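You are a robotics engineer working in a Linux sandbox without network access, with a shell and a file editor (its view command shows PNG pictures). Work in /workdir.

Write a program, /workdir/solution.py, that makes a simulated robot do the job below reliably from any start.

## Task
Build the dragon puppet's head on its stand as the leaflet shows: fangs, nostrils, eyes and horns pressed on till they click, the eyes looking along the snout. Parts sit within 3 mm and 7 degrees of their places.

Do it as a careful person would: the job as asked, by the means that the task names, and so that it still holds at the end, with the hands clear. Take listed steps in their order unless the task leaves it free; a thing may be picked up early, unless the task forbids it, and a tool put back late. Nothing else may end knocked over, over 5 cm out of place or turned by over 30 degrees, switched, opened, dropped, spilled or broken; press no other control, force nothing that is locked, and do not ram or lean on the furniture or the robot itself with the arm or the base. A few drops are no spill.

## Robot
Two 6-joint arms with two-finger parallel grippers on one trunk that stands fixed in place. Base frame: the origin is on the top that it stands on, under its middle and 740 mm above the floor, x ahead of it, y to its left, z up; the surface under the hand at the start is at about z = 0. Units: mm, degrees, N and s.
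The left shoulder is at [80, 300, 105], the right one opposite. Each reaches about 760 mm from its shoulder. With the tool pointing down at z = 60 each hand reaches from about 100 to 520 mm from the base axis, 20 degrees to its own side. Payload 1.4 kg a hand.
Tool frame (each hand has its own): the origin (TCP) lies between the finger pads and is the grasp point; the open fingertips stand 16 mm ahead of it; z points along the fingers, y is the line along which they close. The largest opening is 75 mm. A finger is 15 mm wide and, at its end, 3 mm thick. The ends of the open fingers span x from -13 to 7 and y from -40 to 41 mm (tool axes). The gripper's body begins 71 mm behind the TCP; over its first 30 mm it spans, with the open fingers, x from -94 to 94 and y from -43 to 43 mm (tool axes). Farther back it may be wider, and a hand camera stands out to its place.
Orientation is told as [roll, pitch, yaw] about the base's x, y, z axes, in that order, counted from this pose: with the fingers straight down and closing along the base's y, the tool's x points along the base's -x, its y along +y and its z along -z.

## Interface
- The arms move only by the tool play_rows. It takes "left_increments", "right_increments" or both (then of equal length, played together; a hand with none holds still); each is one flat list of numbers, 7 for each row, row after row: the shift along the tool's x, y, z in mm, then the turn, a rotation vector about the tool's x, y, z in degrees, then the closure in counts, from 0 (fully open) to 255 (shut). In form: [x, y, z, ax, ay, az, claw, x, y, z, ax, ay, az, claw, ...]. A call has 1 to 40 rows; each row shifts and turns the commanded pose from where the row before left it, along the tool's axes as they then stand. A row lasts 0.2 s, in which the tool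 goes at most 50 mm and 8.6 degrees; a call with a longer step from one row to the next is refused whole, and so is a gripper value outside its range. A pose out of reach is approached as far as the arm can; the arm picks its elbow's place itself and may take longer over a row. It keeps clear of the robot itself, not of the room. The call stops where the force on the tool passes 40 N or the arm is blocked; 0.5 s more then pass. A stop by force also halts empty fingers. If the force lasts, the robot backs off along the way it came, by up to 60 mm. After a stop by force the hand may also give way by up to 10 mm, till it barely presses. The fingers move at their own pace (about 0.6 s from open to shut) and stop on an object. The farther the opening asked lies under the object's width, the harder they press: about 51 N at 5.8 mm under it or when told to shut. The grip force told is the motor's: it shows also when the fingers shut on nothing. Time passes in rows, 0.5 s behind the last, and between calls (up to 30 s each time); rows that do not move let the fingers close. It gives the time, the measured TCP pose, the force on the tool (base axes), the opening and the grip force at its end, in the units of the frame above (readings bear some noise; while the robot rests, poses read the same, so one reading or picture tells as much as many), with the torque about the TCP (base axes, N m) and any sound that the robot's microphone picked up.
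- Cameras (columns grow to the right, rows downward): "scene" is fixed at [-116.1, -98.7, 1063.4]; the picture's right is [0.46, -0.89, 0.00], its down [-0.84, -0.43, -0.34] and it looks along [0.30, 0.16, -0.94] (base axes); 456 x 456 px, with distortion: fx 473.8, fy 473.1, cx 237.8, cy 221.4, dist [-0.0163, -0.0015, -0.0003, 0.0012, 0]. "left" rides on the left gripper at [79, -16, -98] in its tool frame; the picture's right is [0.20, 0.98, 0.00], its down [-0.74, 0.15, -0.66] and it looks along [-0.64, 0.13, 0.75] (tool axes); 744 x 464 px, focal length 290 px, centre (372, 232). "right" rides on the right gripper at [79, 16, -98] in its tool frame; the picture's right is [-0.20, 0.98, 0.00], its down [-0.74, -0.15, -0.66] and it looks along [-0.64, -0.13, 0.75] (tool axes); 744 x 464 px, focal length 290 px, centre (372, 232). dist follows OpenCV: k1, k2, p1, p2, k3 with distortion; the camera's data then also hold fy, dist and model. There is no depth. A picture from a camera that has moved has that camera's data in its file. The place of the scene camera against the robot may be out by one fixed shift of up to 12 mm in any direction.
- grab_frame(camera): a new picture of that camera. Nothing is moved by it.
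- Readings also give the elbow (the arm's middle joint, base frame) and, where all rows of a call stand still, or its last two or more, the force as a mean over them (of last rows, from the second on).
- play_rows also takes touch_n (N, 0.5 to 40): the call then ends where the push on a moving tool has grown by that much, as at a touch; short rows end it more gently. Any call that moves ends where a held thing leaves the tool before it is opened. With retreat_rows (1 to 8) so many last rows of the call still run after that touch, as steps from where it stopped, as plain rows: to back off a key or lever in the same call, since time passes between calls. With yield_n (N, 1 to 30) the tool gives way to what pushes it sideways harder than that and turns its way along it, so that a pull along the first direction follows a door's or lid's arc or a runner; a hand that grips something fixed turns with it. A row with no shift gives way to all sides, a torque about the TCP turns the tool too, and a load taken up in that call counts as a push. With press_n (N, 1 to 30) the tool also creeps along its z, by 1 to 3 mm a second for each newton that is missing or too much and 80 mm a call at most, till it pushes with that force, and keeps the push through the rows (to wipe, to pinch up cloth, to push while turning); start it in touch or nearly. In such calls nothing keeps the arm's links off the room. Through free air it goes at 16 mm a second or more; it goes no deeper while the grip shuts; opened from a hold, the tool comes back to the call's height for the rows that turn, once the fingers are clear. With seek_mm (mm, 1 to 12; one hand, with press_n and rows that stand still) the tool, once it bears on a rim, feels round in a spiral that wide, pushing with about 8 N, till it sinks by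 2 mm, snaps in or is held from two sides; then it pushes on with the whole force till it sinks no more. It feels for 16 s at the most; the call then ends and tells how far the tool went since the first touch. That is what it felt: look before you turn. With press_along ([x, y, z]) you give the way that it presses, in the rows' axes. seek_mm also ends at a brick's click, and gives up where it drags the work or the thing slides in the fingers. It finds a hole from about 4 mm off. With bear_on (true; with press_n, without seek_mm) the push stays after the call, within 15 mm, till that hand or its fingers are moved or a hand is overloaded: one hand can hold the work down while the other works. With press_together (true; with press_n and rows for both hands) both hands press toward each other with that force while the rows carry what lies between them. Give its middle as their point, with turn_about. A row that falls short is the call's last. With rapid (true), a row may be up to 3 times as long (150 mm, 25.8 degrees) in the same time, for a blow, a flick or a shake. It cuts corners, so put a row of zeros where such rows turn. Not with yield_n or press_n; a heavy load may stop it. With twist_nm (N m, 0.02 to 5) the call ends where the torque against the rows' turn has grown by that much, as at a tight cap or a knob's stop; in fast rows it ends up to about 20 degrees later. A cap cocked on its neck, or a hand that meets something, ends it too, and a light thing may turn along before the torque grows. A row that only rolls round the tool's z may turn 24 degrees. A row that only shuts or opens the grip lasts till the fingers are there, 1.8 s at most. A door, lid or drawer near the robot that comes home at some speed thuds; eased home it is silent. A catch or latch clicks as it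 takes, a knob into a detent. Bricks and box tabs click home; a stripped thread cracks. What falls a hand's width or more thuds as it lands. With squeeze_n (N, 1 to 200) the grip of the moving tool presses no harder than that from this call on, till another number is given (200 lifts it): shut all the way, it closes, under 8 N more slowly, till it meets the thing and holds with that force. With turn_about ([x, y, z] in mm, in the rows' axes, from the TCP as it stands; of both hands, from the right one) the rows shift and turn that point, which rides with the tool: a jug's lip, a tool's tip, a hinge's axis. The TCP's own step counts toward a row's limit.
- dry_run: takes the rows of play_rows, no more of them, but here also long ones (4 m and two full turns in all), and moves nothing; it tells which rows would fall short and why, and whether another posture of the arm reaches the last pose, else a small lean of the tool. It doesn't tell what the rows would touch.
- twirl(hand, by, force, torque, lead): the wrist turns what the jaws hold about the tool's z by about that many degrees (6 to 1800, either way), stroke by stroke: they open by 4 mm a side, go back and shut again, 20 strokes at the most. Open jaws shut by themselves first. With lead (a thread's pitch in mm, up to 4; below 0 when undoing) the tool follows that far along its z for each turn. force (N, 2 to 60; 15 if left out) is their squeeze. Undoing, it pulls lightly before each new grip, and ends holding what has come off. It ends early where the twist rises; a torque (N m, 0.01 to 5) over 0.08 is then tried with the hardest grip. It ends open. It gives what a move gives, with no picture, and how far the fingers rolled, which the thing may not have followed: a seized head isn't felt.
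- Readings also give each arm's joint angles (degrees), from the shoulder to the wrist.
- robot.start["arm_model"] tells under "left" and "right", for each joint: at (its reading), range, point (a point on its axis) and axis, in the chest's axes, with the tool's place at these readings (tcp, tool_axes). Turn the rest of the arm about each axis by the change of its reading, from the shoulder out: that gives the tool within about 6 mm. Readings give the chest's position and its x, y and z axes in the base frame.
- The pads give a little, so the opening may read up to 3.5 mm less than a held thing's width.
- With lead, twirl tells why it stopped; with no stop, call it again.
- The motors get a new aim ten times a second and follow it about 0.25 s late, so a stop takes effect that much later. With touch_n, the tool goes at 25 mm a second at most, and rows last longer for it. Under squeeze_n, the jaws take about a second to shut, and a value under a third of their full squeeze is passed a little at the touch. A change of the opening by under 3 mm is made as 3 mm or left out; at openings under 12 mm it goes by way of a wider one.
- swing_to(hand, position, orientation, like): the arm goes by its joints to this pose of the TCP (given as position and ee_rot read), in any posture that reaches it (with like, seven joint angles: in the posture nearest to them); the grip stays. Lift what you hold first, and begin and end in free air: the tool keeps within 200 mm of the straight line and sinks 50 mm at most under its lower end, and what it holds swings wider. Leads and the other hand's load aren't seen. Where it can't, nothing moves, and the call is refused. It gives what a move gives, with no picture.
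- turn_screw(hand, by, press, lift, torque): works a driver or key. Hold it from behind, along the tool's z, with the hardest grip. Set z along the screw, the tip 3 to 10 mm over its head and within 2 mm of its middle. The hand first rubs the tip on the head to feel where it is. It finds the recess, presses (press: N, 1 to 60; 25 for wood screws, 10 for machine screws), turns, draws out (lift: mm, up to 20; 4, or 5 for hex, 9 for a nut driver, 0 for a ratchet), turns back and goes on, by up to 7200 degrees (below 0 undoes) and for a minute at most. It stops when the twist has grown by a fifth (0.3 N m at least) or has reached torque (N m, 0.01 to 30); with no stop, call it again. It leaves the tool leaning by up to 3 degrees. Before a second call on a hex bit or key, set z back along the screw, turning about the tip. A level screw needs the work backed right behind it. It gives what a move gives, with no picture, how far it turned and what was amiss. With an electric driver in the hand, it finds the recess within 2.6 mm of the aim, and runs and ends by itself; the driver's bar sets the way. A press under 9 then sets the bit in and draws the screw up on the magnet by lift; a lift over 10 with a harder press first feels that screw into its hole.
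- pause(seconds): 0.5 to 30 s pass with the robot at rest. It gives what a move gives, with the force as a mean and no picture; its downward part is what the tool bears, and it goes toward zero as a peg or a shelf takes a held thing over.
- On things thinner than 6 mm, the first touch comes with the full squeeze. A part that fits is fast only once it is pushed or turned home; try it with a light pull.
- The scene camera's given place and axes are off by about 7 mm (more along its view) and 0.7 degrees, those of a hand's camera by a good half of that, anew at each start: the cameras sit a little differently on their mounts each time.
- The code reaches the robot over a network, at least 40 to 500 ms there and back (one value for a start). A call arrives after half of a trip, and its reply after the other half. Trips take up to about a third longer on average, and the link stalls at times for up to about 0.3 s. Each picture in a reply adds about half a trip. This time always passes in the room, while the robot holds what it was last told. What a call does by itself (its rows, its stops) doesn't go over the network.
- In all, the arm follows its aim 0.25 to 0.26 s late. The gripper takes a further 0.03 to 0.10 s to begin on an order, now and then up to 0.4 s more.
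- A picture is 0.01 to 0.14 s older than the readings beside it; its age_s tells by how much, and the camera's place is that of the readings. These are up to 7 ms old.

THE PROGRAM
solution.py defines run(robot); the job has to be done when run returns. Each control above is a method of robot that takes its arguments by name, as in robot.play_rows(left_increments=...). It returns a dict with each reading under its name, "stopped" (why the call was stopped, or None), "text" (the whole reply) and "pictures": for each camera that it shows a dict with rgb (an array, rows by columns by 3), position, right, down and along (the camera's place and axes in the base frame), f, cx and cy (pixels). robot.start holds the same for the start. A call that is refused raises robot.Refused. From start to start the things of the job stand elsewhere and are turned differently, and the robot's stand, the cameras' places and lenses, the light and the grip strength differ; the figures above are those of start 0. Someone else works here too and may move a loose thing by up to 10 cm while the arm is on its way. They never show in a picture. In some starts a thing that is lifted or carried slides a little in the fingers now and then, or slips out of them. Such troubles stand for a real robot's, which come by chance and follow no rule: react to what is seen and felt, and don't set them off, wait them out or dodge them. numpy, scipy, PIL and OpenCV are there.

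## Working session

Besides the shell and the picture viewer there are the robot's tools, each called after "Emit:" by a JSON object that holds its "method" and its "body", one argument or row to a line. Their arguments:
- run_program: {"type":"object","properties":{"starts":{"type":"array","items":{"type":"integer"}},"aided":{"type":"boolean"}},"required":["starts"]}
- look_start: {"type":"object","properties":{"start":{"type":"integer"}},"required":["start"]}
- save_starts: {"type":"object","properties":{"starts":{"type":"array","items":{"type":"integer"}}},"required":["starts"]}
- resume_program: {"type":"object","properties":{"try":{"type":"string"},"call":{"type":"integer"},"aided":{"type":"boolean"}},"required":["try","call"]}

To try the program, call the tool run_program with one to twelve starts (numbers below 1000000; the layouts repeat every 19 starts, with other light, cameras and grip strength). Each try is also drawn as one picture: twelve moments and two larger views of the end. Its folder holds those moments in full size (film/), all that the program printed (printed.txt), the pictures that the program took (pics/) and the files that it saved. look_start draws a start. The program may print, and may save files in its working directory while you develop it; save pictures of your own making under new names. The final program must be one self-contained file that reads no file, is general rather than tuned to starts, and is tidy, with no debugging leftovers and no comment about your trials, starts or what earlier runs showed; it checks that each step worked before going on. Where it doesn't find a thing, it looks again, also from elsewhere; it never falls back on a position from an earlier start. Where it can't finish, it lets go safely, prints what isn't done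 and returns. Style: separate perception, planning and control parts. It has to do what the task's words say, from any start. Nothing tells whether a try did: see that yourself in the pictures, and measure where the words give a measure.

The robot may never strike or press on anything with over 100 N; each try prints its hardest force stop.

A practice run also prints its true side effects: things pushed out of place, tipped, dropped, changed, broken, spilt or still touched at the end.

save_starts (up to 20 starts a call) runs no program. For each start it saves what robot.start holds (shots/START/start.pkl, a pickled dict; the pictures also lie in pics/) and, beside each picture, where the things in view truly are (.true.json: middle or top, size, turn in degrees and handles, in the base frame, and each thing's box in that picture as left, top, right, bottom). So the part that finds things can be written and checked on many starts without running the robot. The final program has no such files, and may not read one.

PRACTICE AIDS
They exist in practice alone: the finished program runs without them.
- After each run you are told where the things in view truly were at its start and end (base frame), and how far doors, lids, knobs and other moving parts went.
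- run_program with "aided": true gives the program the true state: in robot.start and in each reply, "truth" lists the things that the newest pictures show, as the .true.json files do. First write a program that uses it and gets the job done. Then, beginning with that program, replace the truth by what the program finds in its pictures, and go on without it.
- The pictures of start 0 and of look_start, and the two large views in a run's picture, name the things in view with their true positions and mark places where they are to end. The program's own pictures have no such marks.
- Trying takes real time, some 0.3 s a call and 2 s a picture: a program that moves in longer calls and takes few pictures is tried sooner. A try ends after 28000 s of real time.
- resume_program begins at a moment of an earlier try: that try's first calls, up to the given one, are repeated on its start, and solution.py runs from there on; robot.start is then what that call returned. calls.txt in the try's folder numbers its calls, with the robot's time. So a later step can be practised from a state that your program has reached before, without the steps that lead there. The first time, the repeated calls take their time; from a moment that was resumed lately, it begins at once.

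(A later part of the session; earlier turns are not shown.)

```bash
cd /workdir && cat src/d_search.py src/e_world.py
```

```text
# ======================================================================
# Perception: finding things by their paint
# ======================================================================

def grid(*ranges):
    return np.stack(np.meshgrid(*ranges, indexing="ij"), -1)


def covered(view, bodies, margin=2):
    """The pixels that the bodies cover."""
    mask, back = np.zeros(view.image.shape[:2], np.uint8), inverse(view.frame.pose())
    for body in bodies:
        local = back @ body.pose()
        for hull in body.shape.hulls:
            start, end = (apply(local, points) for points in hull.ends)
            cut = (start[:, 2] > 12) != (end[:, 2] > 12)
            share = (12 - start[cut, 2:]) / (end[cut, 2:] - start[cut, 2:])
            points = np.vstack([start[start[:, 2] > 12], end[end[:, 2] > 12], start[cut] + share * (end - start)[cut]])
            if len(points) > 2:
                pixels = np.clip(view.focal * points[:, :2] / points[:, 2:] + view.middle, -3e4, 3e4)
                cv2.fillConvexPoly(mask, cv2.convexHull(pixels.round().astype(np.int32)), 1)
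    return cv2.dilate(mask, np.ones((2 * margin + 1,) * 2, np.uint8)) > 0


class Witnesses:
    """Views that are asked which paint lies at a point. They say nothing where a known body is in the way."""

    def __init__(self, views, ground=()):
        self.views = views
        self.masks = [covered(view, [body for body in view.bodies if body not in ground]) for view in views]

    def add(self, body):
        for view, mask in zip(self.views, self.masks):
            view.bodies.append(body)
            mask |= covered(view, [body])

    def tints(self, points):
        """For each view: which of the points it shows, their tints and the weight of its word."""
        for view, mask in zip(self.views, self.masks):
            pixels, depth = view.project(points)
            shown = np.nonzero(view.frames(pixels, depth, 1) & (depth < 650))[0]
            columns, rows = pixels[shown].round().astype(int).T
            free = ~mask[rows, columns]
            yield shown[free], tint(view.image[rows[free], columns[free]]), np.minimum(300 / depth[shown[free]], 1.5)

    def painted(self, points, paints):
        """How sure it is (0 to 1) that each point lies in something of these paints."""
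        flat = points.reshape(-1, 3)
        total, count = np.full(len(flat), 0.7 * math.log(0.3)), np.full(len(flat), 0.7)
        for shown, tints, weight in self.tints(flat):
            like = np.max([likeness(tints, paint) for paint in paints], 0)
            total[shown] += weight * np.log(0.15 + 0.85 * like)
            count[shown] += weight
        return np.exp(total / count).reshape(points.shape[:-1])


@functools.cache
def probes(kind):
    """The size of the cells in which a kind is looked for, points in its bulk, and points just beside it."""
    shape, paints = SHAPES[kind], LOOKS[kind].paints
    cell = float(np.clip(shape.radius / 20, 1.5, 5.0))
    hulls = [hull for hull in shape.hulls if hull.paint in paints] or shape.hulls
    skin = np.vstack([hull.skin(1.2 * cell) for hull in hulls])
    inside = np.vstack([hull.inside + (hull.skin(2 * cell) - hull.inside) * np.maximum(0, 1 - 0.8 * cell / hull.half)
                        for hull in hulls])
    around = np.vstack([skin + 1.7 * cell * unit(RANDOM.normal(size=skin.shape)) for _ in range(8)])
    around = RANDOM.permutation(around[shape.outside(around) > 1.1 * cell])[:500]
    beside = [around[(around @ up > (shape.points @ up).min()) & (shape.outside(around - 2.2 * cell * up) > 0.3 * cell)][:80]
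              for up in LOOKS[kind].ups]
    return cell, RANDOM.permutation(inside)[:110], beside


def sightings(witnesses, kind, cells, ground):
    """Places among cells (a level grid) that show the kind's paint, the likeliest first."""
    floor = cells + ground(cells)[..., None] * Z
    sure = np.max([witnesses.painted(floor + height * Z, LOOKS[kind].paints) for height in LOOKS[kind].levels], 0)
    shape, spacing = SHAPES[kind], norm(cells[1, 0] - cells[0, 0])
    sure = cv2.GaussianBlur(sure, (0, 0), max(0.4, (shape.high - shape.low).min() / 5 / spacing))
    places = []
    while sure.max() > 0.38 and len(places) < 12:
        place = peak = floor[np.unravel_index(sure.argmax(), sure.shape)]
        for _ in range(3):
            weight = np.maximum(sure - 0.36, 0) * (norm((floor - place)[..., :2]) < shape.radius + 3)
            place = (floor * weight[..., None]).sum((0, 1)) / weight.sum()
        places.append(place)
        sure[np.minimum(*(norm((floor - point)[..., :2]) for point in (place, peak))) < 0.8 * shape.radius + 7] = 0
    return places


def guesses(witnesses, kind, place, ground, reach):
    """The poses within reach of a place at which the kind fills its paint best."""
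    shape, (paints, ups, lifts, _) = SHAPES[kind], LOOKS[kind]
    cell, inside, beside = probes(kind)
    half = shape.radius + reach + 3 * cell
    across = np.arange(-half, half + cell, cell)
    origin = np.array([place[0] - half, place[1] - half, -2 * cell])
    tall = max(np.ptp(shape.points @ up) for up in ups) + max(lifts) + place[2] + 14 + 5 * cell
    sure = witnesses.painted(grid(across + place[0], across + place[1], np.arange(0, tall, cell) + origin[2]), paints)
    steps = np.arange(-7, 8) * math.ceil(reach / cell / 7)
    steps = grid(steps, steps, [0]).reshape(-1, 3)
    centres = np.r_[place[:2], 0] + steps[norm(steps) * cell <= reach] * cell
    yaws = turns_about(Z, np.arange(0, 360, float(np.clip(100 * cell / shape.radius, 5, 15))))
    strides = np.array(sure.strides) // sure.itemsize
    options = []
    for (number, up), lift in itertools.product(enumerate(ups), lifts):
        rotations = yaws @ turn_onto(up, Z)
        middles = centres + (ground(centres) + lift + shape.centre @ up - (shape.points @ up).min())[:, None] * Z
        base = ((middles - origin) / cell).round().astype(int) @ strides
        offsets = [((points - shape.centre) @ rotations.transpose(0, 2, 1) / cell).round().astype(int) @ strides
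                   for points in (inside, beside[number])]
        filled, spilt = (sure.take(offset[:, None] + base[:, None], mode="clip").mean(-1) for offset in offsets)
        score = np.where(filled > 0.4, filled - 0.7 * spilt, 0)
        for index in np.nonzero(score.max(1) > 0)[0]:
            middle = middles[score[index].argmax()]
            options.append((score[index].max(), number, pose(rotations[index], middle - rotations[index] @ shape.centre)))
    options.sort(key=lambda option: -option[0])
    chosen = []
    for score, number, frame in options:
        if score < 0.55 * options[0][0] or len(chosen) == 7:
            break
        rivals = [other for same, other in chosen if same == number or len(ups) > 5]
        if sum(same == number for same, _ in chosen) < 2 and all(unlikeness(kind, frame, other) > 0.25 for other in rivals):
            chosen.append((number, frame))
    return [frame for _, frame in chosen]


def unlikeness(kind, a, b):
    """How far apart two poses of a kind are, in its own radii, leaving out turns that change nothing."""
    shape = SHAPES[kind]
    ends = shape.centre + shape.radius * (np.array([Z, -Z]) if kind in TURNED else np.eye(3))
    return min(norm(apply(a, ends) - apply(b @ same, ends)).max() for same in sameness(kind)) / shape.radius


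def loose_body(kind, frame, turns=10.0, shift=8.0):
    return Body(kind, SHAPES[kind], Frame(frame, Unknown([turns] * 3 + [shift] * 3), SHAPES[kind].centre))


def try_fit(views, body, widths=(6, 4, 2.5)):
    """Fits a body that the views do not know yet, and tells how well it then agrees with them."""
    for view in views:
        view.bodies.append(body)
    found = adjust(views, [body], [body.frame.error], widths, most=120)
    for view in views:
        view.bodies.remove(body)
    return agreement(found)


def nearest_views(witnesses, point, count):
    """The views that show a point best."""
    shown = [(-weight[0], index) for index, (seen, _, weight) in enumerate(witnesses.tints(point[None])) if len(seen)]
    return [witnesses.views[index] for _, index in sorted(shown)[:count]]


def turn_gaze(views, body):
    """Spins an eye about its neck till its iris lies where the views show one."""
    ring = apply(pose(turn_onto(Z, GAZE), EYE_MIDDLE), level(circle(5.5, count=12), 10.5))
    spun = body.pose() @ poses(turns_about(Z, np.arange(0, 360, 8.0)), np.zeros(3))
    points = ring @ spun[:, :3, :3].transpose(0, 2, 1) + spun[:, None, :3, 3]
    score = np.zeros(len(spun))
    for view in views:
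        pixels, depth = view.project(points)
        facing = (unit(points - apply(body.pose(), EYE_MIDDLE)) * unit(view.eye() - points)).sum(-1) > 0.25
        tints = tint(view.colours(pixels))
        score += ((likeness(tints, "iris") - 0.5 * likeness(tints, "white")) * facing * view.frames(pixels, depth)).sum(1)
    return loose_body("eye", spun[score.argmax()])


def recognise(witnesses, kind, place, ground, reach):
    """The body of this kind that suits the pictures best near a place, or None. Its merit is 0 to 1."""
    first = max(6.0, 2.4 * probes(kind)[0])
    options = []
    for frame in guesses(witnesses, kind, place, ground, reach):
        body = loose_body(kind, frame)
        views = nearest_views(witnesses, body.centre(), 7)
        if kind == "eye":
            body = turn_gaze(views, body)
        body.merit = try_fit(views, body, np.geomspace(first, 2.5, 3 + (first > 8))) + 0.03 * (body.pose()[2, 2] > 0.9)
        options.append(body)
    return max(options, key=lambda body: body.merit, default=None)


def discover(witnesses, wanted, cells, ground):
    """Bodies among the cells, up to the wanted number of each of some look-alike kinds. The witnesses learn them."""
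    options = [recognise(witnesses, kind, place, ground, 6 + 0.5 * SHAPES[kind].radius)
               for kind in wanted if wanted[kind]
               for place in sightings(witnesses, kind, cells, ground)[:sum(wanted.values()) + 3]]
    bodies = []
    for body in sorted(filter(None, options), key=lambda body: -body.merit):
        apart = all(other.shape.outside(apply(inverse(other.pose()) @ body.pose(), probes(body.kind)[1])).min() > -0.5
                    for other in bodies)
        if body.merit > 0.28 and apart and sum(other.kind == body.kind for other in bodies) < wanted[body.kind]:
            bodies.append(body)
            witnesses.add(body)
    return bodies


def find_leaflet(views, mat):
    """The leaflet, which leans somewhere behind the mat, or None."""
    options = []
    for x, y in itertools.product((35, 90), (0, -70, 70, -140, 140)):
        body = loose_body("leaflet", mat @ pose(None, [MAT_HALF[0] + x, y, -MAT_TOP]))
        body.frame.error = Unknown([0.01, 2, 6, 40, 60, 1])
        body.merit = try_fit(views, body, (30, 18, 10, 5, 3))
        options.append(body)
        if body.merit > 0.4:
            break
    return max((body for body in options if body.merit > 0.25), key=lambda body: body.merit, default=None)


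def wooden_blocks(witnesses, cells):
    """Boxes round whatever wood stands on the cells (a level grid) and is not a known body."""
    heights = np.arange(3.0, 46.0, 3.0)
    wood = witnesses.painted(cells[:, :, None] + heights[:, None] * Z, ("wood",)) > 0.55
    tops = np.where(wood[..., :2].any(-1), 3.0 + 3.0 * wood.sum(-1), 0)
    count, labels = cv2.connectedComponents(cv2.dilate((tops > 0).astype(np.uint8), np.ones((3, 3), np.uint8)))
    boxes = []
    for label in range(1, count):
        inside = (labels == label) & (tops > 0)
        if inside.sum() > 3 and np.percentile(tops[inside], 75) > 7:
            centre, size, yaw = cv2.minAreaRect(cells[inside][:, :2].astype(np.float32))
            x, y = np.array(size) / 2 + 2.5
            shape = Shape([Hull(block(-x, x, -y, y, 0, np.percentile(tops[inside], 75) + 2))])
            boxes.append(Body("block", shape, Frame(pose(turn(yaw * Z), [*centre, cells[0, 0, 2]]))))
    return boxes


# ======================================================================
# Perception: what is known of the workplace
# ======================================================================

def camera_pose(picture):
    u, _, v = np.linalg.svd(np.stack([picture["right"], picture["down"], picture["along"]], 1))
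    return pose(u @ v, picture["position"])


def read_pose(reply, side):
    rotation = Rotation.from_euler("xyz", reply[side + "_ee_rot"], degrees=True).as_matrix()
    return pose(rotation @ TOOL_DOWN, reply[side + "_position"])


def fixed(kind, shape, frame):
    return Body(kind, shape, Frame(frame))


def hand_bodies(tool, opening):
    return ([Body("finger", FINGERS[s], Frame(pose(None, s * opening / 2 * Y), parent=tool)) for s in (1, -1)]
            + [Body("arm", PALM, Frame(np.eye(4), parent=tool))])


def link_bodies(tool):
    points = tool.chain()[1]
    return [fixed("arm", shape, pose(turn_onto(Z, end - start), start))
            for shape, start, end in zip(LINKS, points[1:4], points[2:5])]


def arm_bodies(tool, opening):
    camera = Body("arm", CAMERA_BOX[tool.errors.side], Frame(np.eye(4), parent=tool))
    return hand_bodies(tool, opening) + link_bodies(tool) + [camera]


def middle_tint(paint):
    return np.mean(PAINTS[paint][:2], 0)


def gains_against(cast):
    gains = np.exp([-cast[0], 0, -cast[1]]).astype(np.float32)
    return gains / gains.mean()


def find_mat(view):
    """The mat's pose from a picture that shows most of it."""
    def painted(points, paint):
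        pixels, depth = view.project(points)
        return likeness(tint(view.colours(pixels)), paint) * view.frames(pixels, depth)

    cell = 4.0
    flat = grid(np.arange(0, 760, cell), np.arange(-800, 800, cell), [MAT_TOP])[:, :, 0]
    pixels, depth = view.project(flat)
    tints = tint(view.colours(pixels))[view.frames(pixels, depth)]
    blueness = np.where(tints[:, 2] > 3.3, tints[:, 1] - tints[:, 0], -1)
    view.image *= gains_against(np.median(tints[blueness >= np.percentile(blueness, 88)], 0)[:2] - middle_tint("blue"))
    blue = cv2.morphologyEx((painted(flat, "blue") > 0.5).astype(np.uint8), cv2.MORPH_OPEN, np.ones((9, 9)))
    if blue.sum() * cell ** 2 < 1.2 * MAT_HALF.prod():
        raise Trouble("the mat is not in sight")
    middle, best = flat[blue > 0].mean(0), []
    for yaw in range(-30, 31, 2):
        points = middle + (flat - [380, 0, MAT_TOP]) @ turn(yaw * Z).T
        fit = cv2.blur(painted(points, "blue") - 0.5 * painted(points, "wood") - 0.05,
                       tuple(int(2 * half / cell) for half in MAT_HALF[::-1]))
        best.append((fit.max(), yaw, points[np.unravel_index(fit.argmax(), fit.shape)]))
    _, yaw, centre = max(best, key=lambda option: option[0])
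    mat = Body("mat", SHAPES["mat"], Frame(pose(turn(yaw * Z), centre), Unknown([0.01, 0.01, 3, 20, 20, 0.01])))
    view.bodies = [mat]
    adjust([view], [mat], [mat.frame.error], (8, 5, 3))
    mat.frame = Frame(mat.pose(), Unknown([0.001, 0.001, 0.6, 8, 8, 0.001]))
    return mat


class Held:
    """A part between the fingers. They centre it and set it square, but leave it free to lie anywhere on the pads."""

    def __init__(self, kind, in_hand, grip):
        meant = inverse(grip.tools)
        pivot = grip.tools[:3, 3] + grip.tools[:3, :3] @ [0, 0, 9.0]
        if kind in SPUN:
            square = turn_onto(in_hand[:3, 2], in_hand[:3, 2] * [1, 0, 1])
        else:
            square = np.eye(3) if kind == "eye" else turn_onto(in_hand[:3, :3] @ grip.tools[:3, 1], Y)
        frame = turned_about(in_hand, square, apply(in_hand, pivot))
        if kind in TURNED:
            pivot = (EYE_MIDDLE if kind == "eye" else pivot * Z)
        self.nominal = shifted(frame, (apply(meant, pivot) - apply(frame, pivot)) * Y)
        self.kind, self.grip, self.pivot = kind, grip, pivot
        self.error = Unknown([4.0 if kind == "eye" else 0.8, 4.0, 4.0 if kind == "eye" else 0.8, 1.5, 0.3, 1.5])

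    def body(self, tool):
        return Body(self.kind, SHAPES[self.kind], Frame(self.nominal, self.error, self.pivot, tool))

    def in_hand(self):
        return Frame(self.nominal, self.error, self.pivot).local()


class World:
    """The things on the table and the arms' errors, as far as the pictures have told."""

    def __init__(self, start):
        self.errors = {side: ArmErrors(side, inverse(read_pose(start, side)) @ camera_pose(start["pictures"][side]))
                       for side in SIDES}
        self.gains = {camera: np.ones(3, np.float32) for camera in SIDES + ("scene",)}
        self.furniture = [fixed("table", SHAPES["table"], np.eye(4)), fixed("arm", MAST, np.eye(4))]
        self.pedestals = {side: fixed("arm", PEDESTAL, pose(None, arm_base(side) * [1, 1, 0])) for side in SIDES}
        self.mat = self.stand = None
        self.landmarks, self.walls, self.blocks, self.unexplored, self.loose, self.built = [], [], [], [], [], []
        self.held, self.tools = {side: None for side in SIDES}, {}

    def things(self):
        return self.furniture + self.landmarks + self.loose + self.built

    def ground(self, points):
        """The height of what things lie on at these points."""
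        height = np.zeros(points.shape[:-1])
        for body in self.landmarks:
            if body.kind in ("mat", "rack"):
                local = apply(inverse(body.pose()), points)
                height[(np.abs(local[..., :2]) < body.shape.high[:2]).all(-1)] = MAT_TOP + max(body.shape.high[2], 0)
        return height

    def settling(self, body):
        """How far up a body has to go to lie on the ground, unless it stands on or in something."""
        points = apply(body.pose(), body.shape.points)
        depth = (self.ground(points) - points[:, 2]).max()
        return depth if abs(depth) < 5 and body.shape.radius < 40 else 0.0

    def tool(self, arm):
        """The frame of an arm's tool. It stays the same while the arm rests, and keeps its errors over short moves."""
        last = self.tools.get(arm.side)
        if last is None or np.abs(last.joints - arm.joints).max() > 0.06:
            kept = math.exp(-stretch(last.joints, arm.joints) / 150) if last else 0.0
            self.tools[arm.side] = ToolFrame(self.errors[arm.side], arm.joints, arm.headings,
                                             kept and kept * last.play.value, 0.13 - 0.07 * kept)
        return self.tools[arm.side]

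    def space(self, side, other=None, without=()):
        """What an arm has to keep clear of, the other arm too if that is given."""
        bodies = self.things() + self.walls + self.blocks + self.unexplored + [self.pedestals[OTHER[side]]]
        if other is not None:
            bodies += self.arm_and_load(other)
        return Space(self.errors[side], [body for body in bodies if body not in without])

    def arm_and_load(self, arm):
        return arm_bodies(self.tool(arm), arm.opening) + self.loads(arm.side, self.tool(arm))

    def loads(self, side, tool):
        return [self.held[side].body(tool)] if self.held[side] else []

    def base(self, seat):
        return next(body for body in self.landmarks + self.built if body.kind == seat.base)

    def seat_pose(self, seat):
        return self.base(seat).pose() @ seat.pose

    def free_spots(self, body, side):
        """Some spots on the mat with room round them, at an easy reach for an arm."""
        spots = self.on_mat(15, body.shape.radius * 0.6 + 25).reshape(-1, 3)
        others = [thing for thing in self.things() + self.blocks if thing is not body and thing.kind not in ("table", "mat")]
        room = Space(None, others).distances(spots + 6 * Z, 200.0) - body.shape.radius * 0.6
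        reach = norm((spots - arm_base(side))[:, :2])
        score = np.minimum(room, 70) - 0.15 * np.abs(reach - 340) + RANDOM.uniform(0, 20, len(spots))
        return spots[np.argsort(-np.where(room > 15, score, -np.inf))[:min(40, (room > 15).sum())]]

    def image(self, camera, picture):
        return cv2.GaussianBlur(picture["rgb"].astype(np.float32), (0, 0), 0.6) * self.gains[camera]

    def scene_view(self, picture):
        lens = np.array([[picture["f"], 0, picture["cx"]], [0, picture["f"], picture["cy"]], [0, 0, 1]])
        image = cv2.undistort(self.image("scene", picture), lens, np.asarray(picture.get("dist", np.zeros(5))))
        return View(image, picture["f"], lens[:2, 2] - 0.5, Frame(camera_pose(picture)))

    def hand_view(self, picture, arm, other):
        errors, tool, far = self.errors[arm.side], self.tool(arm), self.tool(other)
        view = View(self.image(arm.side, picture), picture["f"], (picture["cx"] - 0.5, picture["cy"] - 0.5),
                    Frame(errors.mount, errors.seating, parent=tool), tool=tool)
        view.hand, view.plays = hand_bodies(tool, arm.opening), [tool.play, far.play]
        view.loads = self.loads(arm.side, tool) + self.loads(other.side, far)
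        view.robot = (view.hand + link_bodies(tool)[:2] + arm_bodies(far, other.opening)
                      + list(self.pedestals.values()) + view.loads)
        view.bodies = self.things() + view.robot
        return view

    def fit(self, views, bodies, widths=(6, 4, 2.5, 2)):
        """Fits the bodies and what the hands hold to the views. Tells for each kind how well the last view agrees."""
        bodies = bodies + [load for view in views for load in view.loads]
        unknowns = [body.frame.error for body in bodies] + [play for view in views for play in view.plays]
        return adjust(views, bodies, unknowns, widths)

    def cells(self, x0, x1, y0, y1, spacing):
        """A level grid over a part of the table, told from the mat's middle."""
        return apply(self.mat.pose(), grid(np.arange(x0, x1, spacing), np.arange(y0, y1, spacing), [0.0])[:, :, 0])

    def on_mat(self, spacing, border=0.0):
        x, y = MAT_HALF - border
        return self.cells(-x, x, -y, y, spacing)

    def on_table(self, spacing):
        return self.cells(TABLE_BEYOND[0], MAT_HALF[0] + 110, TABLE_BEYOND[2] + 20, TABLE_BEYOND[3] - 20, spacing) * [1, 1, 0]

    def witnesses(self, views, without=()):
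        for view in views:
            view.bodies = [body for body in self.things() + view.robot if body not in without]
        return Witnesses(views, [body for body in self.things() if body.kind in ("table", "mat", "rack")])

    def place_mat(self, picture):
        """Finds the mat. Till the hands' cameras have seen more, all round it counts as taken."""
        self.mat = find_mat(self.scene_view(picture))
        self.landmarks = [self.mat]
        x0, x1, y0, y1 = TABLE_BEYOND
        walls = [block(x1, x1 + 200, y0, y1, -50, 1200), block(x0, x1, y1, y1 + 200, -50, 1200),
                 block(x0, x1, y0 - 200, y0, -50, 1200)]
        self.walls = [Body("wall", Shape([Hull(points) for points in walls]), self.mat.frame)]
        board = pose(turn(25 * Y), [MAT_HALF[0] + 10, 0, -MAT_TOP])
        self.unexplored = [fixed("unknown", Shape([Hull(block(x0 + 70, x1, y0, y1, 0, 90))]), self.mat.pose()),
                           fixed("unknown", Shape([Hull(block(0, 200, y0, y1, 0, 600))]), self.mat.pose() @ board)]

    def balance(self, views):
        """Takes out each camera's colour cast, going by the mat and the table."""
        for side in SIDES:
            witnesses = self.witnesses([view for view in views if view.tool.errors.side == side])
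            bare = self.cells(-270, -180, -400, 400, 15) * [1, 1, 0]
            casts = [np.median(np.vstack([tints for _, tints, _ in witnesses.tints(cells.reshape(-1, 3))]), 0)[:2]
                     - middle_tint(paint) for cells, paint in ((self.on_mat(15, 35), "blue"), (bare, "wood"))]
            gains = gains_against(np.mean(casts, 0))
            self.gains[side] = self.gains[side] * gains
            for view in witnesses.views:
                view.image *= gains

    def calibrate(self, views, bodies, widths):
        """Fits the arms' errors and the bodies' places together."""
        fingers = [body for view in views for body in view.hand[:2]]
        unknowns = [unknown for errors in self.errors.values() for unknown in errors.unknowns]
        unknowns += [body.frame.error for body in bodies] + [view.tool.play for view in views]
        return agreement(adjust(views, bodies + fingers, unknowns, widths, most=160))

    def missing(self):
        """How many parts of each kind are not accounted for."""
        known = self.loose + self.built + [grip for grip in self.held.values() if grip]
        return COUNTS - collections.Counter(part.kind for part in known)

    def search(self, views, cells):
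        """Looks among the cells for the parts that are not accounted for."""
        witnesses, missing = self.witnesses(views), self.missing()
        for kinds in LOOK_ALIKES:
            self.loose += discover(witnesses, {kind: missing[kind] for kind in kinds}, cells, self.ground)

    def take_in(self, views):
        """Learns the arms' errors and what stands on the table from views all over it."""
        arms = self.errors.values()
        self.balance(views)
        adjust(views, [body for view in views for body in view.hand[:2]], [e.seating for e in arms], (12, 6, 3))
        adjust(views, [self.mat], [u for e in arms for u in (e.offsets, e.footing)] + [self.mat.frame.error],
               (45, 30, 20, 12, 8, 5), most=120)
        if self.calibrate(views, [self.mat], (4, 2.5)) < 0.3:
            raise Trouble("the hands' pictures do not agree with the mat")
        self.landmarks, self.loose = [self.mat], []
        leaflet = find_leaflet(self.witnesses(views).views, self.mat.pose())
        self.landmarks += [leaflet] if leaflet else []
        for kind in ("stand", "rack"):
            self.landmarks += discover(self.witnesses(views), {kind: 1}, self.on_mat(8) * [1, 1, 0], self.ground)
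        self.stand = next((body for body in self.landmarks if body.kind == "stand"), None)
        if self.stand is None:
            raise Trouble("the stand is not in sight")
        if self.stand.pose()[1, 0] < 0:
            self.stand.frame = loose_body("stand", self.stand.pose() @ pose(turn(180 * Z))).frame
        self.search(views, self.on_table(5))
        sharp = [body for body in self.loose if body.merit > 0.45]
        self.calibrate(views, [self.mat, self.stand] + sharp, (3, 2))
        self.blocks = wooden_blocks(Witnesses(views, self.furniture[:1] + [self.mat]), self.on_mat(3, 5))
        self.unexplored = [] if leaflet else self.unexplored[1:]
```

```bash
cd /workdir && cat src/f_space.py src/g_grasping.py
```

```text
# ======================================================================
# Planning: keeping clear, paths and viewpoints
# ======================================================================

FAR = 36.0
ROOMY = 14.0
BLANK = np.zeros((464, 744, 0))


@functools.cache
def finger_balls(s):
    tip = np.vstack([block(-4.5, 6.8, 0, 2.6 * s, FINGERTIP, FINGERTIP), block(-34, 7, 0, 8.4 * s, -18, -18)])
    end = np.vstack([block(-4.5, 6.8, 0, 2.6 * s, FINGERTIP, FINGERTIP), block(-18, 7, 0, 5.3 * s, 0, 0)])
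    rest = [level(hull.skin(20), 2.5) for hull in FINGERS[s].hulls[1:]]
    return np.vstack([level(Hull(end).skin(4.5), 0.0), level(Hull(tip).skin(10), 0.0)] + rest)


def hand_balls(side, opening, spare=0.0):
    """The hand as a cloud of balls. Those behind the fingers' ends are grown by spare."""
    fingers = [finger_balls(s) + [0, s * opening / 2, 0, 0] for s in (1, -1)]
    balls = np.vstack(fingers + [PALM.balls(26, 6.0), CAMERA_BOX[side].balls(22, 5.0)])
    return level(balls[:, :3], balls[:, 3] + spare * (balls[:, 3] > 0))


def load_balls(shape, in_hand):
    balls = shape.balls(max(5.0, round(shape.radius / 7)), 0.0)
    return level(apply(in_hand, balls[:, :3]), 0.0)


def from_segment(points, start, end):
    along = (end - start)[:, None]
    offset = points - start[:, None]
    share = np.clip((offset * along).sum(-1) / (along * along).sum(-1), 0, 1)
    return norm(offset - along * share[..., None])


class Space:
    """The things that one arm has to keep clear of."""

    def __init__(self, errors, bodies):
        self.errors, self.boxes = errors, []
        for body in bodies:
            frame = body.pose()
            for hull in body.shape.hulls:
                centre, extent = apply(frame, hull.centre), np.abs(frame[:3, :3]) @ hull.half
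                self.boxes.append((centre, frame[:3, :3], hull.half, hull.rounding, extent))
        self.centres = np.array([box[0] for box in self.boxes])
        self.extents = np.array([box[4] for box in self.boxes])

    def distances(self, points, limit=FAR):
        """Distance from each point to the nearest thing, up to a limit."""
        flat = points.reshape(-1, 3)
        out = np.full(len(flat), limit)
        if not len(flat):
            return out.reshape(points.shape[:-1])
        low, high = self.centres - self.extents - limit, self.centres + self.extents + limit
        columns = np.ascontiguousarray(flat.T)
        for index in np.nonzero((low < columns.max(1)).all(1) & (high > columns.min(1)).all(1))[0]:
            near = np.nonzero((columns[2] < high[index, 2]) & (columns[1] > low[index, 1]) & (columns[1] < high[index, 1])
                              & (columns[0] > low[index, 0]) & (columns[0] < high[index, 0]))[0]
            if len(near):
                centre, axes, half, rounding, _ = self.boxes[index]
                x, y, z = (np.abs((flat[near] - centre) @ axes) - half + [rounding, rounding, 0]).T
                side = np.hypot(np.maximum(x, 0), np.maximum(y, 0)) + np.minimum(np.maximum(x, y), 0) - rounding
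                distance = np.hypot(np.maximum(side, 0), np.maximum(z, 0)) + np.minimum(np.maximum(side, z), 0)
                out[near] = np.minimum(out[near], distance)
        return out.reshape(points.shape[:-1])

    def clearance(self, joints, opening, load=np.zeros((0, 4)), spare=0.0):
        """The least gap of the arm, its hand and its load for each row of joint readings."""
        joints = np.atleast_2d(joints)
        if not len(joints):
            return np.zeros(0)
        tool, points, axes = self.errors.chain_at(joints)
        base, shoulder, elbow, wrist, hand, _ = np.moveaxis(points, 1, 0)
        balls = np.vstack([hand_balls(self.errors.side, opening, spare), load])
        centres = balls[:, :3] @ tool[:, :3, :3].transpose(0, 2, 1) + tool[:, None, :3, 3]
        gaps = [(self.distances(centres) - balls[:, 3]).min(1)]
        links = [shoulder + (elbow - shoulder) * k for k in np.linspace(0.4, 1, 5)]
        links += [elbow + (wrist - elbow) * k for k in np.linspace(0.15, 1, 7)]
        links += [(wrist + hand) / 2] + [hand + k * axes[:, 4] for k in (-35, 0, 35)]
        gaps.append(self.distances(np.stack(links, 1), FAR + 46).min(1) - 46 - 2 * spare)
        # With the wrist over the base's axis, the tool's pose no longer tells the joints.
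        gaps.append(((hand - base) * unit(shoulder - base)).sum(1) - 70)
        coarse = np.arange(0, len(balls), 3)
        for start, end, radius in ((base - 40 * Z, base + 10 * Z, 62), (base - 105 * Z, base, 50),
                                   (shoulder, elbow, 48), (elbow, elbow + 0.75 * (wrist - elbow), 34)):
            gaps.append(from_segment(centres[:, coarse], start, end).min(1) - radius)
        return np.min(gaps, 0)


LEVERS = np.array([7.0, 8.0, 7.0, 4.5, 3.5, 2.5])


def stretch(a, b):
    """About how far (mm) the arm's parts go between two postures."""
    return norm((a - b) * LEVERS)


def between(a, b, step):
    return a + (b - a) * np.linspace(0, 1, int(stretch(a, b) / step) + 2)[:, None]


def find_path(space, start, goal, opening, load=np.zeros((0, 4)), room=ROOMY):
    """Corners of a clear path of the joints. Near its ends it may be as tight as they are."""
    ends = np.array([start, goal])
    tight = np.minimum(space.clearance(ends, opening, load) - 1.0, room)

    def clear(a, b):
        joints = between(a, b, 14)
        needed = np.minimum(room, (tight + 0.06 * stretch(joints[:, None], ends)).min(1))
        return all((space.clearance(joints[k::4], opening, load) > needed[k::4]).all() for k in (2, 0, 1, 3))

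    if clear(start, goal):
        return [start, goal]
    trees = [[(start, None)], [(goal, None)]]

    def grow(tree, towards, most):
        node = tree[int(np.argmin(stretch(np.array([node[0] for node in tree]), towards)))]
        distance = stretch(node[0], towards)
        joints = node[0] + (towards - node[0]) * min(1.0, most / max(distance, 1e-6))
        if not clear(node[0], joints):
            return None
        tree.append((joints, node))
        return tree[-1]

    def trace(node):
        return [] if node is None else trace(node[1]) + [node[0]]

    for attempt in range(1200):
        tree, other = trees[attempt % 2], trees[1 - attempt % 2]
        centre = tree[0][0] + (other[0][0] - tree[0][0]) * RANDOM.random() ** 2 + [0, -10, -5, -5, 0, 0]
        towards = np.clip(centre + RANDOM.normal(size=6) * RANDOM.uniform(4, 40), JOINT_LOW + 3, JOINT_HIGH - 3)
        new = grow(tree, towards, RANDOM.uniform(40, 320))
        met = new and grow(other, new[0], np.inf)
        if met:
            path = trace(new) + trace(met)[-2::-1]
            return shortened(path if attempt % 2 == 0 else path[::-1], clear)
    raise Trouble("no clear path")


def shortened(path, clear):
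    out, index = [path[0]], 0
    while index < len(path) - 1:
        index = next(k for k in range(len(path) - 1, index, -1) if k == index + 1 or clear(path[index], path[k]))
        out.append(path[index])
    return out


def reachable(joints, margin=3.0):
    return joint_margin(joints) > margin


def viewpoints(errors, targets, distances, flattest, count=12000):
    """Joint readings at which the hand's camera has one of the targets in the open part of its picture."""
    rise = RANDOM.uniform(math.sin(math.radians(flattest)), 1, count)
    bearing = RANDOM.uniform(0, 2 * math.pi, count)
    back = np.c_[np.sqrt(1 - rise ** 2)[:, None] * np.c_[np.cos(bearing), np.sin(bearing)], rise]
    ray = np.c_[RANDOM.uniform(-0.55, 0.55, count), RANDOM.uniform(-0.55, -0.3, count), np.ones(count)]
    axes = frames_along(-back, RANDOM.normal(size=(count, 3))) @ frames_along(ray, X).transpose(0, 2, 1)
    eyes = targets[RANDOM.integers(len(targets), size=count)] + back * RANDOM.uniform(*distances, count)[:, None]
    cameras = poses(axes, eyes)
    joints = errors.joints_for(cameras @ inverse(errors.mount))
    good = reachable(joints, 5) & (joints[:, 2] > 36)
    return joints[good], cameras[good]


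def in_open_view(cameras, points):
    """For each camera and point, whether it lies in the part of the picture that the hand leaves open."""
    local = (points - cameras[:, None, :3, 3]) @ cameras[:, :3, :3]
    across, down = (local[..., k] / np.maximum(local[..., 2], 1) for k in (0, 1))
    return (local[..., 2] > 40) & (np.abs(across) < 1.2) & (down > -0.74) & (down < np.maximum(-0.2, np.abs(across) - 0.62))


def covering_views(spaces, cells, distances, times, most, room, seen_from=()):
    """A few postures (side, joints) from which each of the cells is seen the given number of times."""
    options = []
    for side, space in spaces.items():
        joints, cameras = (found[:350] for found in viewpoints(space.errors, cells, distances, 45))
        good = space.clearance(joints, 75) > room
        options += [(side, *pair) for pair in zip(joints[good], cameras[good])]
    if not options:
        return []
    cameras = np.array([option[2] for option in options])
    sight = cameras[:, None, :3, 3] - cells
    worth = in_open_view(cameras, cells) * (unit(sight)[..., 2] > 0.5) * np.clip(2.6 - 1.6 * norm(sight) / distances[1], 0, 1)
    placed = [(body.shape, body.pose()) for body in seen_from]
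    if placed:
        for row, camera in zip(worth, cameras):
            shown = np.nonzero(row)[0]
            row[shown[hidden(camera[:3, 3], cells[shown], placed)]] = 0
    count, chosen = np.zeros(len(cells)), []
    while len(chosen) < most:
        gain = worth @ np.clip(times - count, 0, None) ** 2
        best = gain.argmax()
        if gain[best] < 0.004 * len(cells):
            break
        chosen.append(options[best][:2])
        count += worth[best]
        alike = (unit(sight) * unit(sight[best])).sum(-1)
        worth = worth * np.where(worth[best] > 0, np.clip((1 - alike) / 0.1, 0, 1), 1)
    return chosen


def telling(view, bodies, placed, origin):
    """What a view tells of a common turn (radians, about origin) and shift of the bodies: an information matrix."""
    total = np.zeros((6, 6))
    for body in bodies:
        outline = Outline(view, body, placed, spacing=4.0, most=90)
        if len(outline.local):
            outline.targets = outline.pixels
            rows = outline.misfit()[1]
            rows[:, :3] -= np.cross(origin, rows[:, 3:])
            total += rows.T @ rows / 0.5 ** 2 / (1 + len(rows) / 30)
    return total


def telling_views(space, opening, part, anchors, around, count, taken=(), room=ROOMY):
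    """Postures from which an arm's camera tells most about where a part lies against the anchors.

    around lists all bodies that may be in the way, and taken the views that there are already.
    """
    errors, shape = space.errors, part.shape
    keys = apply(part.pose(), shape.points[shape.points[:, 2] < 12] if anchors else shape.points)
    origin = keys.mean(0)
    levers = np.concatenate([np.cross(np.eye(3), (keys - origin)[:, None]), np.tile(np.eye(3), (len(keys), 1, 1))], 1)
    worth = (levers @ levers.transpose(0, 2, 1)).mean(0) + np.diag([40.0] * 3 + [0.0] * 3)
    placed = [(body.shape, body.pose()) for body in around]

    def gain(view, placed):
        own = telling(view, [part], placed, origin)
        rest = telling(view, anchors, placed, origin) + np.diag([0.004 ** -2] * 3 + [0.7 ** -2] * 3)
        return own - own @ np.linalg.solve(own + rest, own)

    known = np.diag([0.08 ** -2] * 3 + [3.0 ** -2] * 3)
    known = known + sum(gain(view, [(body.shape, body.pose()) for body in view.bodies]) for view in taken)
    near = 95 + 0.4 * shape.radius
    joints, cameras = (found[:700] for found in viewpoints(errors, origin[None], (near, near + 130), 8, 20000))
    clear = np.nonzero(space.clearance(joints, opening) > room)[0][:70]
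    gains = []
    for camera in cameras[clear]:
        hand = hand_bodies(Frame(camera @ inverse(errors.mount)), opening)
        gains.append(gain(View(BLANK, 290.0, (372, 232), Frame(camera)), placed + [(body.shape, body.pose()) for body in hand]))
    postures = []
    while gains and len(postures) < count:
        best = int(np.argmin([np.trace(worth @ np.linalg.inv(known + each)) for each in gains]))
        postures.append(joints[clear[best]])
        known = known + gains[best]
        apart = norm(cameras[clear, :3, 3] - cameras[clear[best], :3, 3]) > 50
        clear, gains = clear[apart], list(itertools.compress(gains, apart))
    return postures


# ======================================================================
# Planning: grips and ways to carry a part
# ======================================================================

STANDOFF = 28.0
HOVER = 2.5
PUSH = 30.0
GOOD_ENOUGH = 4.5
FINGER_END = np.array([(x, y, z) for y in (0, 2.8) for x, z in ((6.8, FINGERTIP), (1, FINGERTIP), (-4.5, FINGERTIP))]
                      + [(x, y, z) for x, y, z in ((6.8, 4, 7), (-12, 4, 7), (6.8, 5.6, -2), (-20, 5.6, -2))])

# Grips: the tool's pose in the part's axes, the part's width, how far to open round it, and what speaks against it.
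Grips = collections.namedtuple("Grips", "tools widths openings costs")
# One carry: the arm, its grip, the part's pose before and after, its cost, and what follows where that is no seat.
Carry = collections.namedtuple("Carry", "side grip start goal cost kind")


def chosen(grips, index):
    return Grips(*(field[index] for field in grips))


def pad_margin(x, z):
    """How far points (tool axes) lie within the face of a finger."""
    return np.min([FINGERTIP - 0.7 - z, 6.6 - x, (x + 5 + 0.9 * (13.7 - z)) * 0.74, z + 16], 0)


def grips_in(kind, zone, count):
    """Random grips in a zone of a kind that lie well on the pads and leave the rest of the part alone."""
    across = zone.across * RANDOM.choice([-1, 1], (count, 1))
    along = unit(np.cross(across, RANDOM.normal(size=(count, 3))))
    axes = np.stack([np.cross(across, along), across, along], -1)
    on_pad = np.c_[RANDOM.uniform(-5, 3, count), np.zeros(count), RANDOM.uniform(2, 13, count)]
    tools = poses(axes, RANDOM.choice(zone.points, count) - (axes @ on_pad[..., None])[..., 0])
    # Fingers that reach below the part's shoulder would meet its seat first, so most are lifted clear of that.
    lowest = (tools[:, 2, :3] @ (FINGER_END * [1, 0, 1]).T).min(1) + tools[:, 2, 3]
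    lift = np.maximum(SHOULDERS.get(kind, -np.inf) + RANDOM.uniform(1.3, 3.0, count) - lowest, 0)
    tools[:, 2, 3] += np.where((lift < 7) & (RANDOM.random(count) < 0.8), lift, 0)
    local = (zone.points - tools[:, None, :3, 3]) @ axes
    cover = np.clip(pad_margin(local[..., 0], local[..., 2]) / 2.0, 0, 1).sum(1) / zone.enough
    spare = RANDOM.choice([9.0, 14.0], count)
    grips = Grips(tools, np.full(count, zone.width), np.minimum(zone.width + spare, FULL_OPENING),
                  zone.drawback + 5 * (1 - np.minimum(cover, 1)) + 0.4 * (spare < 10))
    grips = chosen(grips, cover > 0.5)
    balls = hand_balls("left", zone.width + 1.0)
    centres = balls[:, :3] @ grips.tools[:, :3, :3].transpose(0, 2, 1) + grips.tools[:, None, :3, 3]
    own = Space(None, [fixed(kind, SHAPES[kind], np.eye(4))])
    return chosen(grips, (own.distances(centres, 8.0) - balls[:, 3]).min(1) > -0.4)


@functools.cache
def grips_on(kind):
    count = 2200 if kind in SPUN else 7000
    grips = Grips(*map(np.concatenate, zip(*(grips_in(kind, zone, count) for zone in ZONES[kind]))))
    if kind == "eye":
        spins = poses(turns_about(Z, RANDOM.uniform(0, 360, len(grips.tools))), np.zeros(3))
        grips = grips._replace(tools=spins @ grips.tools)
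    return grips


def alike_poses(kind, frame, step=12):
    """All poses that leave a part as it is at this one."""
    if kind not in SPUN:
        return frame @ np.array(sameness(kind))
    towards = Z if abs(frame[2, 2]) < 0.95 else X
    return pose(frames_along(frame[:3, 2], towards), frame[:3, 3]) @ poses(turns_about(Z, np.arange(0, 360, step)), np.zeros(3))


def pushing_aims(chain, point, force):
    """How far beyond its joints an arm has to aim to push with a force at a point."""
    return joint_torques(chain, point, force) / STIFFNESS


class Station:
    """Places at which a hand may be on a part. It comes with open fingers along its z, and carries along lift."""

    def __init__(self, space, places, lift, least=0.2, push=0.0, surcharge=0.0):
        self.space, self.places, self.lift, self.least, self.push = space, places, lift, least, push
        self.surcharge = surcharge + np.zeros(len(places))

    def rough_costs(self, grips):
        """For each grip and place what speaks against it, going by the joints and the fingertips alone."""
        errors, tools = self.space.errors, self.places[None] @ grips.tools[:, None]
        bulk = np.array([(104, 0, -93)] + [(x, y, -66) for x in (-97, 7) for y in (-46, 46)])
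        rows, columns = np.nonzero(((tools[..., 2, :3] @ bulk.T).min(-1) + tools[..., 2, 3] > 0) & (tools[..., 2, 2] < 0.5))
        joints = backward(errors.side, inverse(errors.ground.pose()) @ tools[rows, columns]) - errors.offsets.value
        good = reachable(joints, 2)
        rows, columns, joints = rows[good], columns[good], joints[good]
        tools = tools[rows, columns]
        cost = 3 * np.exp(-joint_margin(joints) / 4) + self.surcharge[columns]
        if self.push:
            places = self.places[columns]
            beyond = pushing_aims(errors.chain(joints + errors.offsets.value), places[:, :3, 3], -self.push * places[:, :3, 2])
            cost += 0.05 * norm(beyond[:, 3:]) + 0.2 * np.maximum(0, -joint_margin(joints + beyond))
        for s, widths in itertools.product((1, -1), (grips.widths, grips.openings)):
            live = np.nonzero(np.isfinite(cost))[0]
            ends = (FINGER_END + widths[rows[live], None, None] / 2 * Y) * [1, s, 1]
            room = self.space.distances(ends @ tools[live, :3, :3].transpose(0, 2, 1) + tools[live, None, :3, 3], 6.0).min(1)
            cost[live] += np.where(room > self.least, 0.6 * np.exp(-np.maximum(room - self.least, 0)), np.inf)
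        costs = np.full((len(grips.tools), len(self.places)), np.inf)
        costs[rows, columns] = cost
        return costs

    def room_costs(self, grips, columns):
        """What more speaks against each grip at its place once the whole arm and its way are reckoned with."""
        tools = self.places[columns] @ grips.tools
        costs = np.zeros(len(tools))
        for shift, widths in ((0 * Z, grips.openings), (-STANDOFF * tools[:, :3, 2], grips.openings),
                              (-0.4 * STANDOFF * tools[:, :3, 2], grips.openings), (self.lift, grips.widths)):
            for width in np.unique(widths):
                todo = np.nonzero((widths == width) & np.isfinite(costs))[0]
                if len(todo):
                    joints = self.space.errors.joints_for(moved_by(tools, shift)[todo])
                    room = self.space.clearance(joints, width, spare=3.0)
                    costs[todo] += np.where((room > self.least) & reachable(joints, 1.5),
                                            0.4 * np.exp(-np.maximum(room, 0) / 2), np.inf)
        return costs


def best_grips(grips, stations, keep=1, rounds=12):
    """The grips that serve best at all the stations, with their whole costs, and for each its place in each."""
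    tables = []
    for station in stations:
        table = station.rough_costs(grips)
        good = np.isfinite(table).any(1)
        grips, tables = chosen(grips, good), [earlier[good] for earlier in tables + [table]]
    sure = [np.full(table.shape, np.inf) for table in tables]
    for number in range(rounds):
        hope = grips.costs + sum(np.minimum(a, b).min(1) for a, b in zip(tables, sure))
        known = grips.costs + sum(table.min(1) for table in sure)
        open_ = np.nonzero(hope < np.sort(np.r_[known, [np.inf] * keep])[keep - 1] - 0.6)[0]
        if not len(open_):
            break
        rows = open_[np.argsort(hope[open_] + 0.4 * number * RANDOM.random(len(open_)))[:200]]
        for station, table, exact in zip(stations, tables, sure):
            columns = (table[rows] + 0.2 * number * RANDOM.random(table[rows].shape)).argmin(1)
            new = table[rows, columns] < exact[rows].min(1)
            at = rows[new], columns[new]
            exact[at] = table[at] + station.room_costs(chosen(grips, at[0]), at[1])
            table[at] = np.inf
    known = grips.costs + sum(table.min(1) for table in sure)
    best = np.argsort(known)[:min(keep, np.isfinite(known).sum())]
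    return chosen(grips._replace(costs=known), best), [table[best].argmin(1) for table in sure]


def resting(kind, up, yaw, spot):
    """The pose of a kind that lies on a spot with its direction up pointing up."""
    shape, rotation = SHAPES[kind], turn(yaw * Z) @ turn_onto(up, Z)
    return pose(rotation, spot + (shape.centre @ up - (shape.points @ up).min()) * Z - rotation @ shape.centre)


def askew(kind, rest, tilt):
    """A resting pose tilted by a rotation vector, still touching the ground."""
    shape = SHAPES[kind]
    tilted = turned_about(rest, turn(tilt), apply(rest, shape.centre))
    return shifted(tilted, (apply(rest, shape.points)[:, 2].min() - apply(tilted, shape.points)[:, 2].min()) * Z)


def fallen(kind, frame):
    """The pose that a part comes to rest in when it is let go askew."""
    tilt = angle_between(frame[:3, 2], Z)
    change = min((tilt - angle_between(up, Z) for up, _ in RESTS[kind]), key=abs)
    return askew(kind, frame, change * unit(np.cross(frame[:3, 2], Z))) if kind in TURNED else frame


class CarryPlanner:
    """Finds how a part gets to its seat: at once, by way of the mat, or from hand to hand."""

    def __init__(self, world, body, seat):
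        self.world, self.body, self.kind, self.seat = world, body, body.kind, seat
        self.spaces = {side: world.space(side, without=[body]) for side in SIDES}
        self.grips = grips_on(self.kind)
        self.starts = alike_poses(self.kind, body.pose())
        goal = world.seat_pose(seat)
        self.picking = {side: Station(space, moved_by(self.starts, world.settling(body) * Z), 20 * Z)
                        for side, space in self.spaces.items()}
        self.seating = {side: Station(space, alike_poses(self.kind, goal), (seat.depth + HOVER + 8) * goal[:3, 2], 0.9,
                                      PUSH if seat.clicks else 0.4 * PUSH) for side, space in self.spaces.items()}

    def carry(self, side, station, kind):
        grips, (starts, goals) = best_grips(self.grips, [self.picking[side], station])
        return [Carry(side, chosen(grips, 0), self.starts[starts[0]], station.places[goals[0]], grips.costs[0], kind)
                for _ in starts]

    def direct(self):
        return [carry for side in SIDES for carry in self.carry(side, self.seating[side], "seat")]

    def finals(self):
        """For each arm, grips with which it can seat the part."""
        return {side: best_grips(self.grips, [self.seating[side]], 60 if self.kind in SPUN else 200)[0] for side in SIDES}

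    def onward_costs(self, rests):
        """About what it takes to bring the part from each of these poses to its seat."""
        places = np.vstack([alike_poses(self.kind, rest, 30) for rest in rests])
        costs = [(Station(self.spaces[side], places, 20 * Z).rough_costs(grips) + grips.costs[:, None]).min(0, initial=np.inf)
                 for side, grips in self.finals.items()]
        return np.min(costs, 0).reshape(len(rests), -1).min(1)

    def by_way_of_mat(self, side):
        spots, spun = self.world.free_spots(self.body, side), self.kind in SPUN
        if not len(spots):
            return []
        ways = RESTS[self.kind] * ((18 if spun else 90) // len(RESTS[self.kind]))
        rests = np.array([resting(self.kind, up, RANDOM.uniform(0, 360), RANDOM.choice(spots)) for up, _ in ways])
        righted = np.degrees(np.arccos(self.body.pose()[2, 2]) - np.arccos(np.clip(rests[:, 2, 2], -1, 1)))
        after = np.minimum(self.onward_costs(rests), np.where(righted > 40, 16 - righted / 30, np.inf))
        order = np.argsort(after + 2 * RANDOM.random(len(after)))
        places, surcharges = [], []
        for index in RANDOM.permutation(np.r_[order[:3 if spun else 30], order[np.isfinite(after[order])][-2:]]):
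            for rest in alike_poses(self.kind, rests[index], 30):
                level_axis = rest[:3, 1] if spun else turn(RANDOM.uniform(0, 360) * Z) @ X
                for share in (0, 0.6, -0.6, 1, -1) if ways[index][1] and abs(level_axis[2]) < 0.1 else (0,):
                    places.append(askew(self.kind, rest, share * ways[index][1] * level_axis))
                    surcharges.append(after[index] + abs(share))
        station = Station(self.spaces[side], np.array(places), 20 * Z, surcharge=np.array(surcharges))
        return [carry._replace(cost=1.5 + 0.7 * carry.cost) for carry in self.carry(side, station, "mat")]

    def plan(self):
        options = self.direct()
        if min((carry.cost for carry in options), default=np.inf) > GOOD_ENOUGH:
            options += [carry for side in SIDES for carry in self.by_way_of_mat(side)]
        if not options:
            raise Trouble(f"no way to carry the {self.kind}")
        return min(options, key=lambda carry: carry.cost)
```

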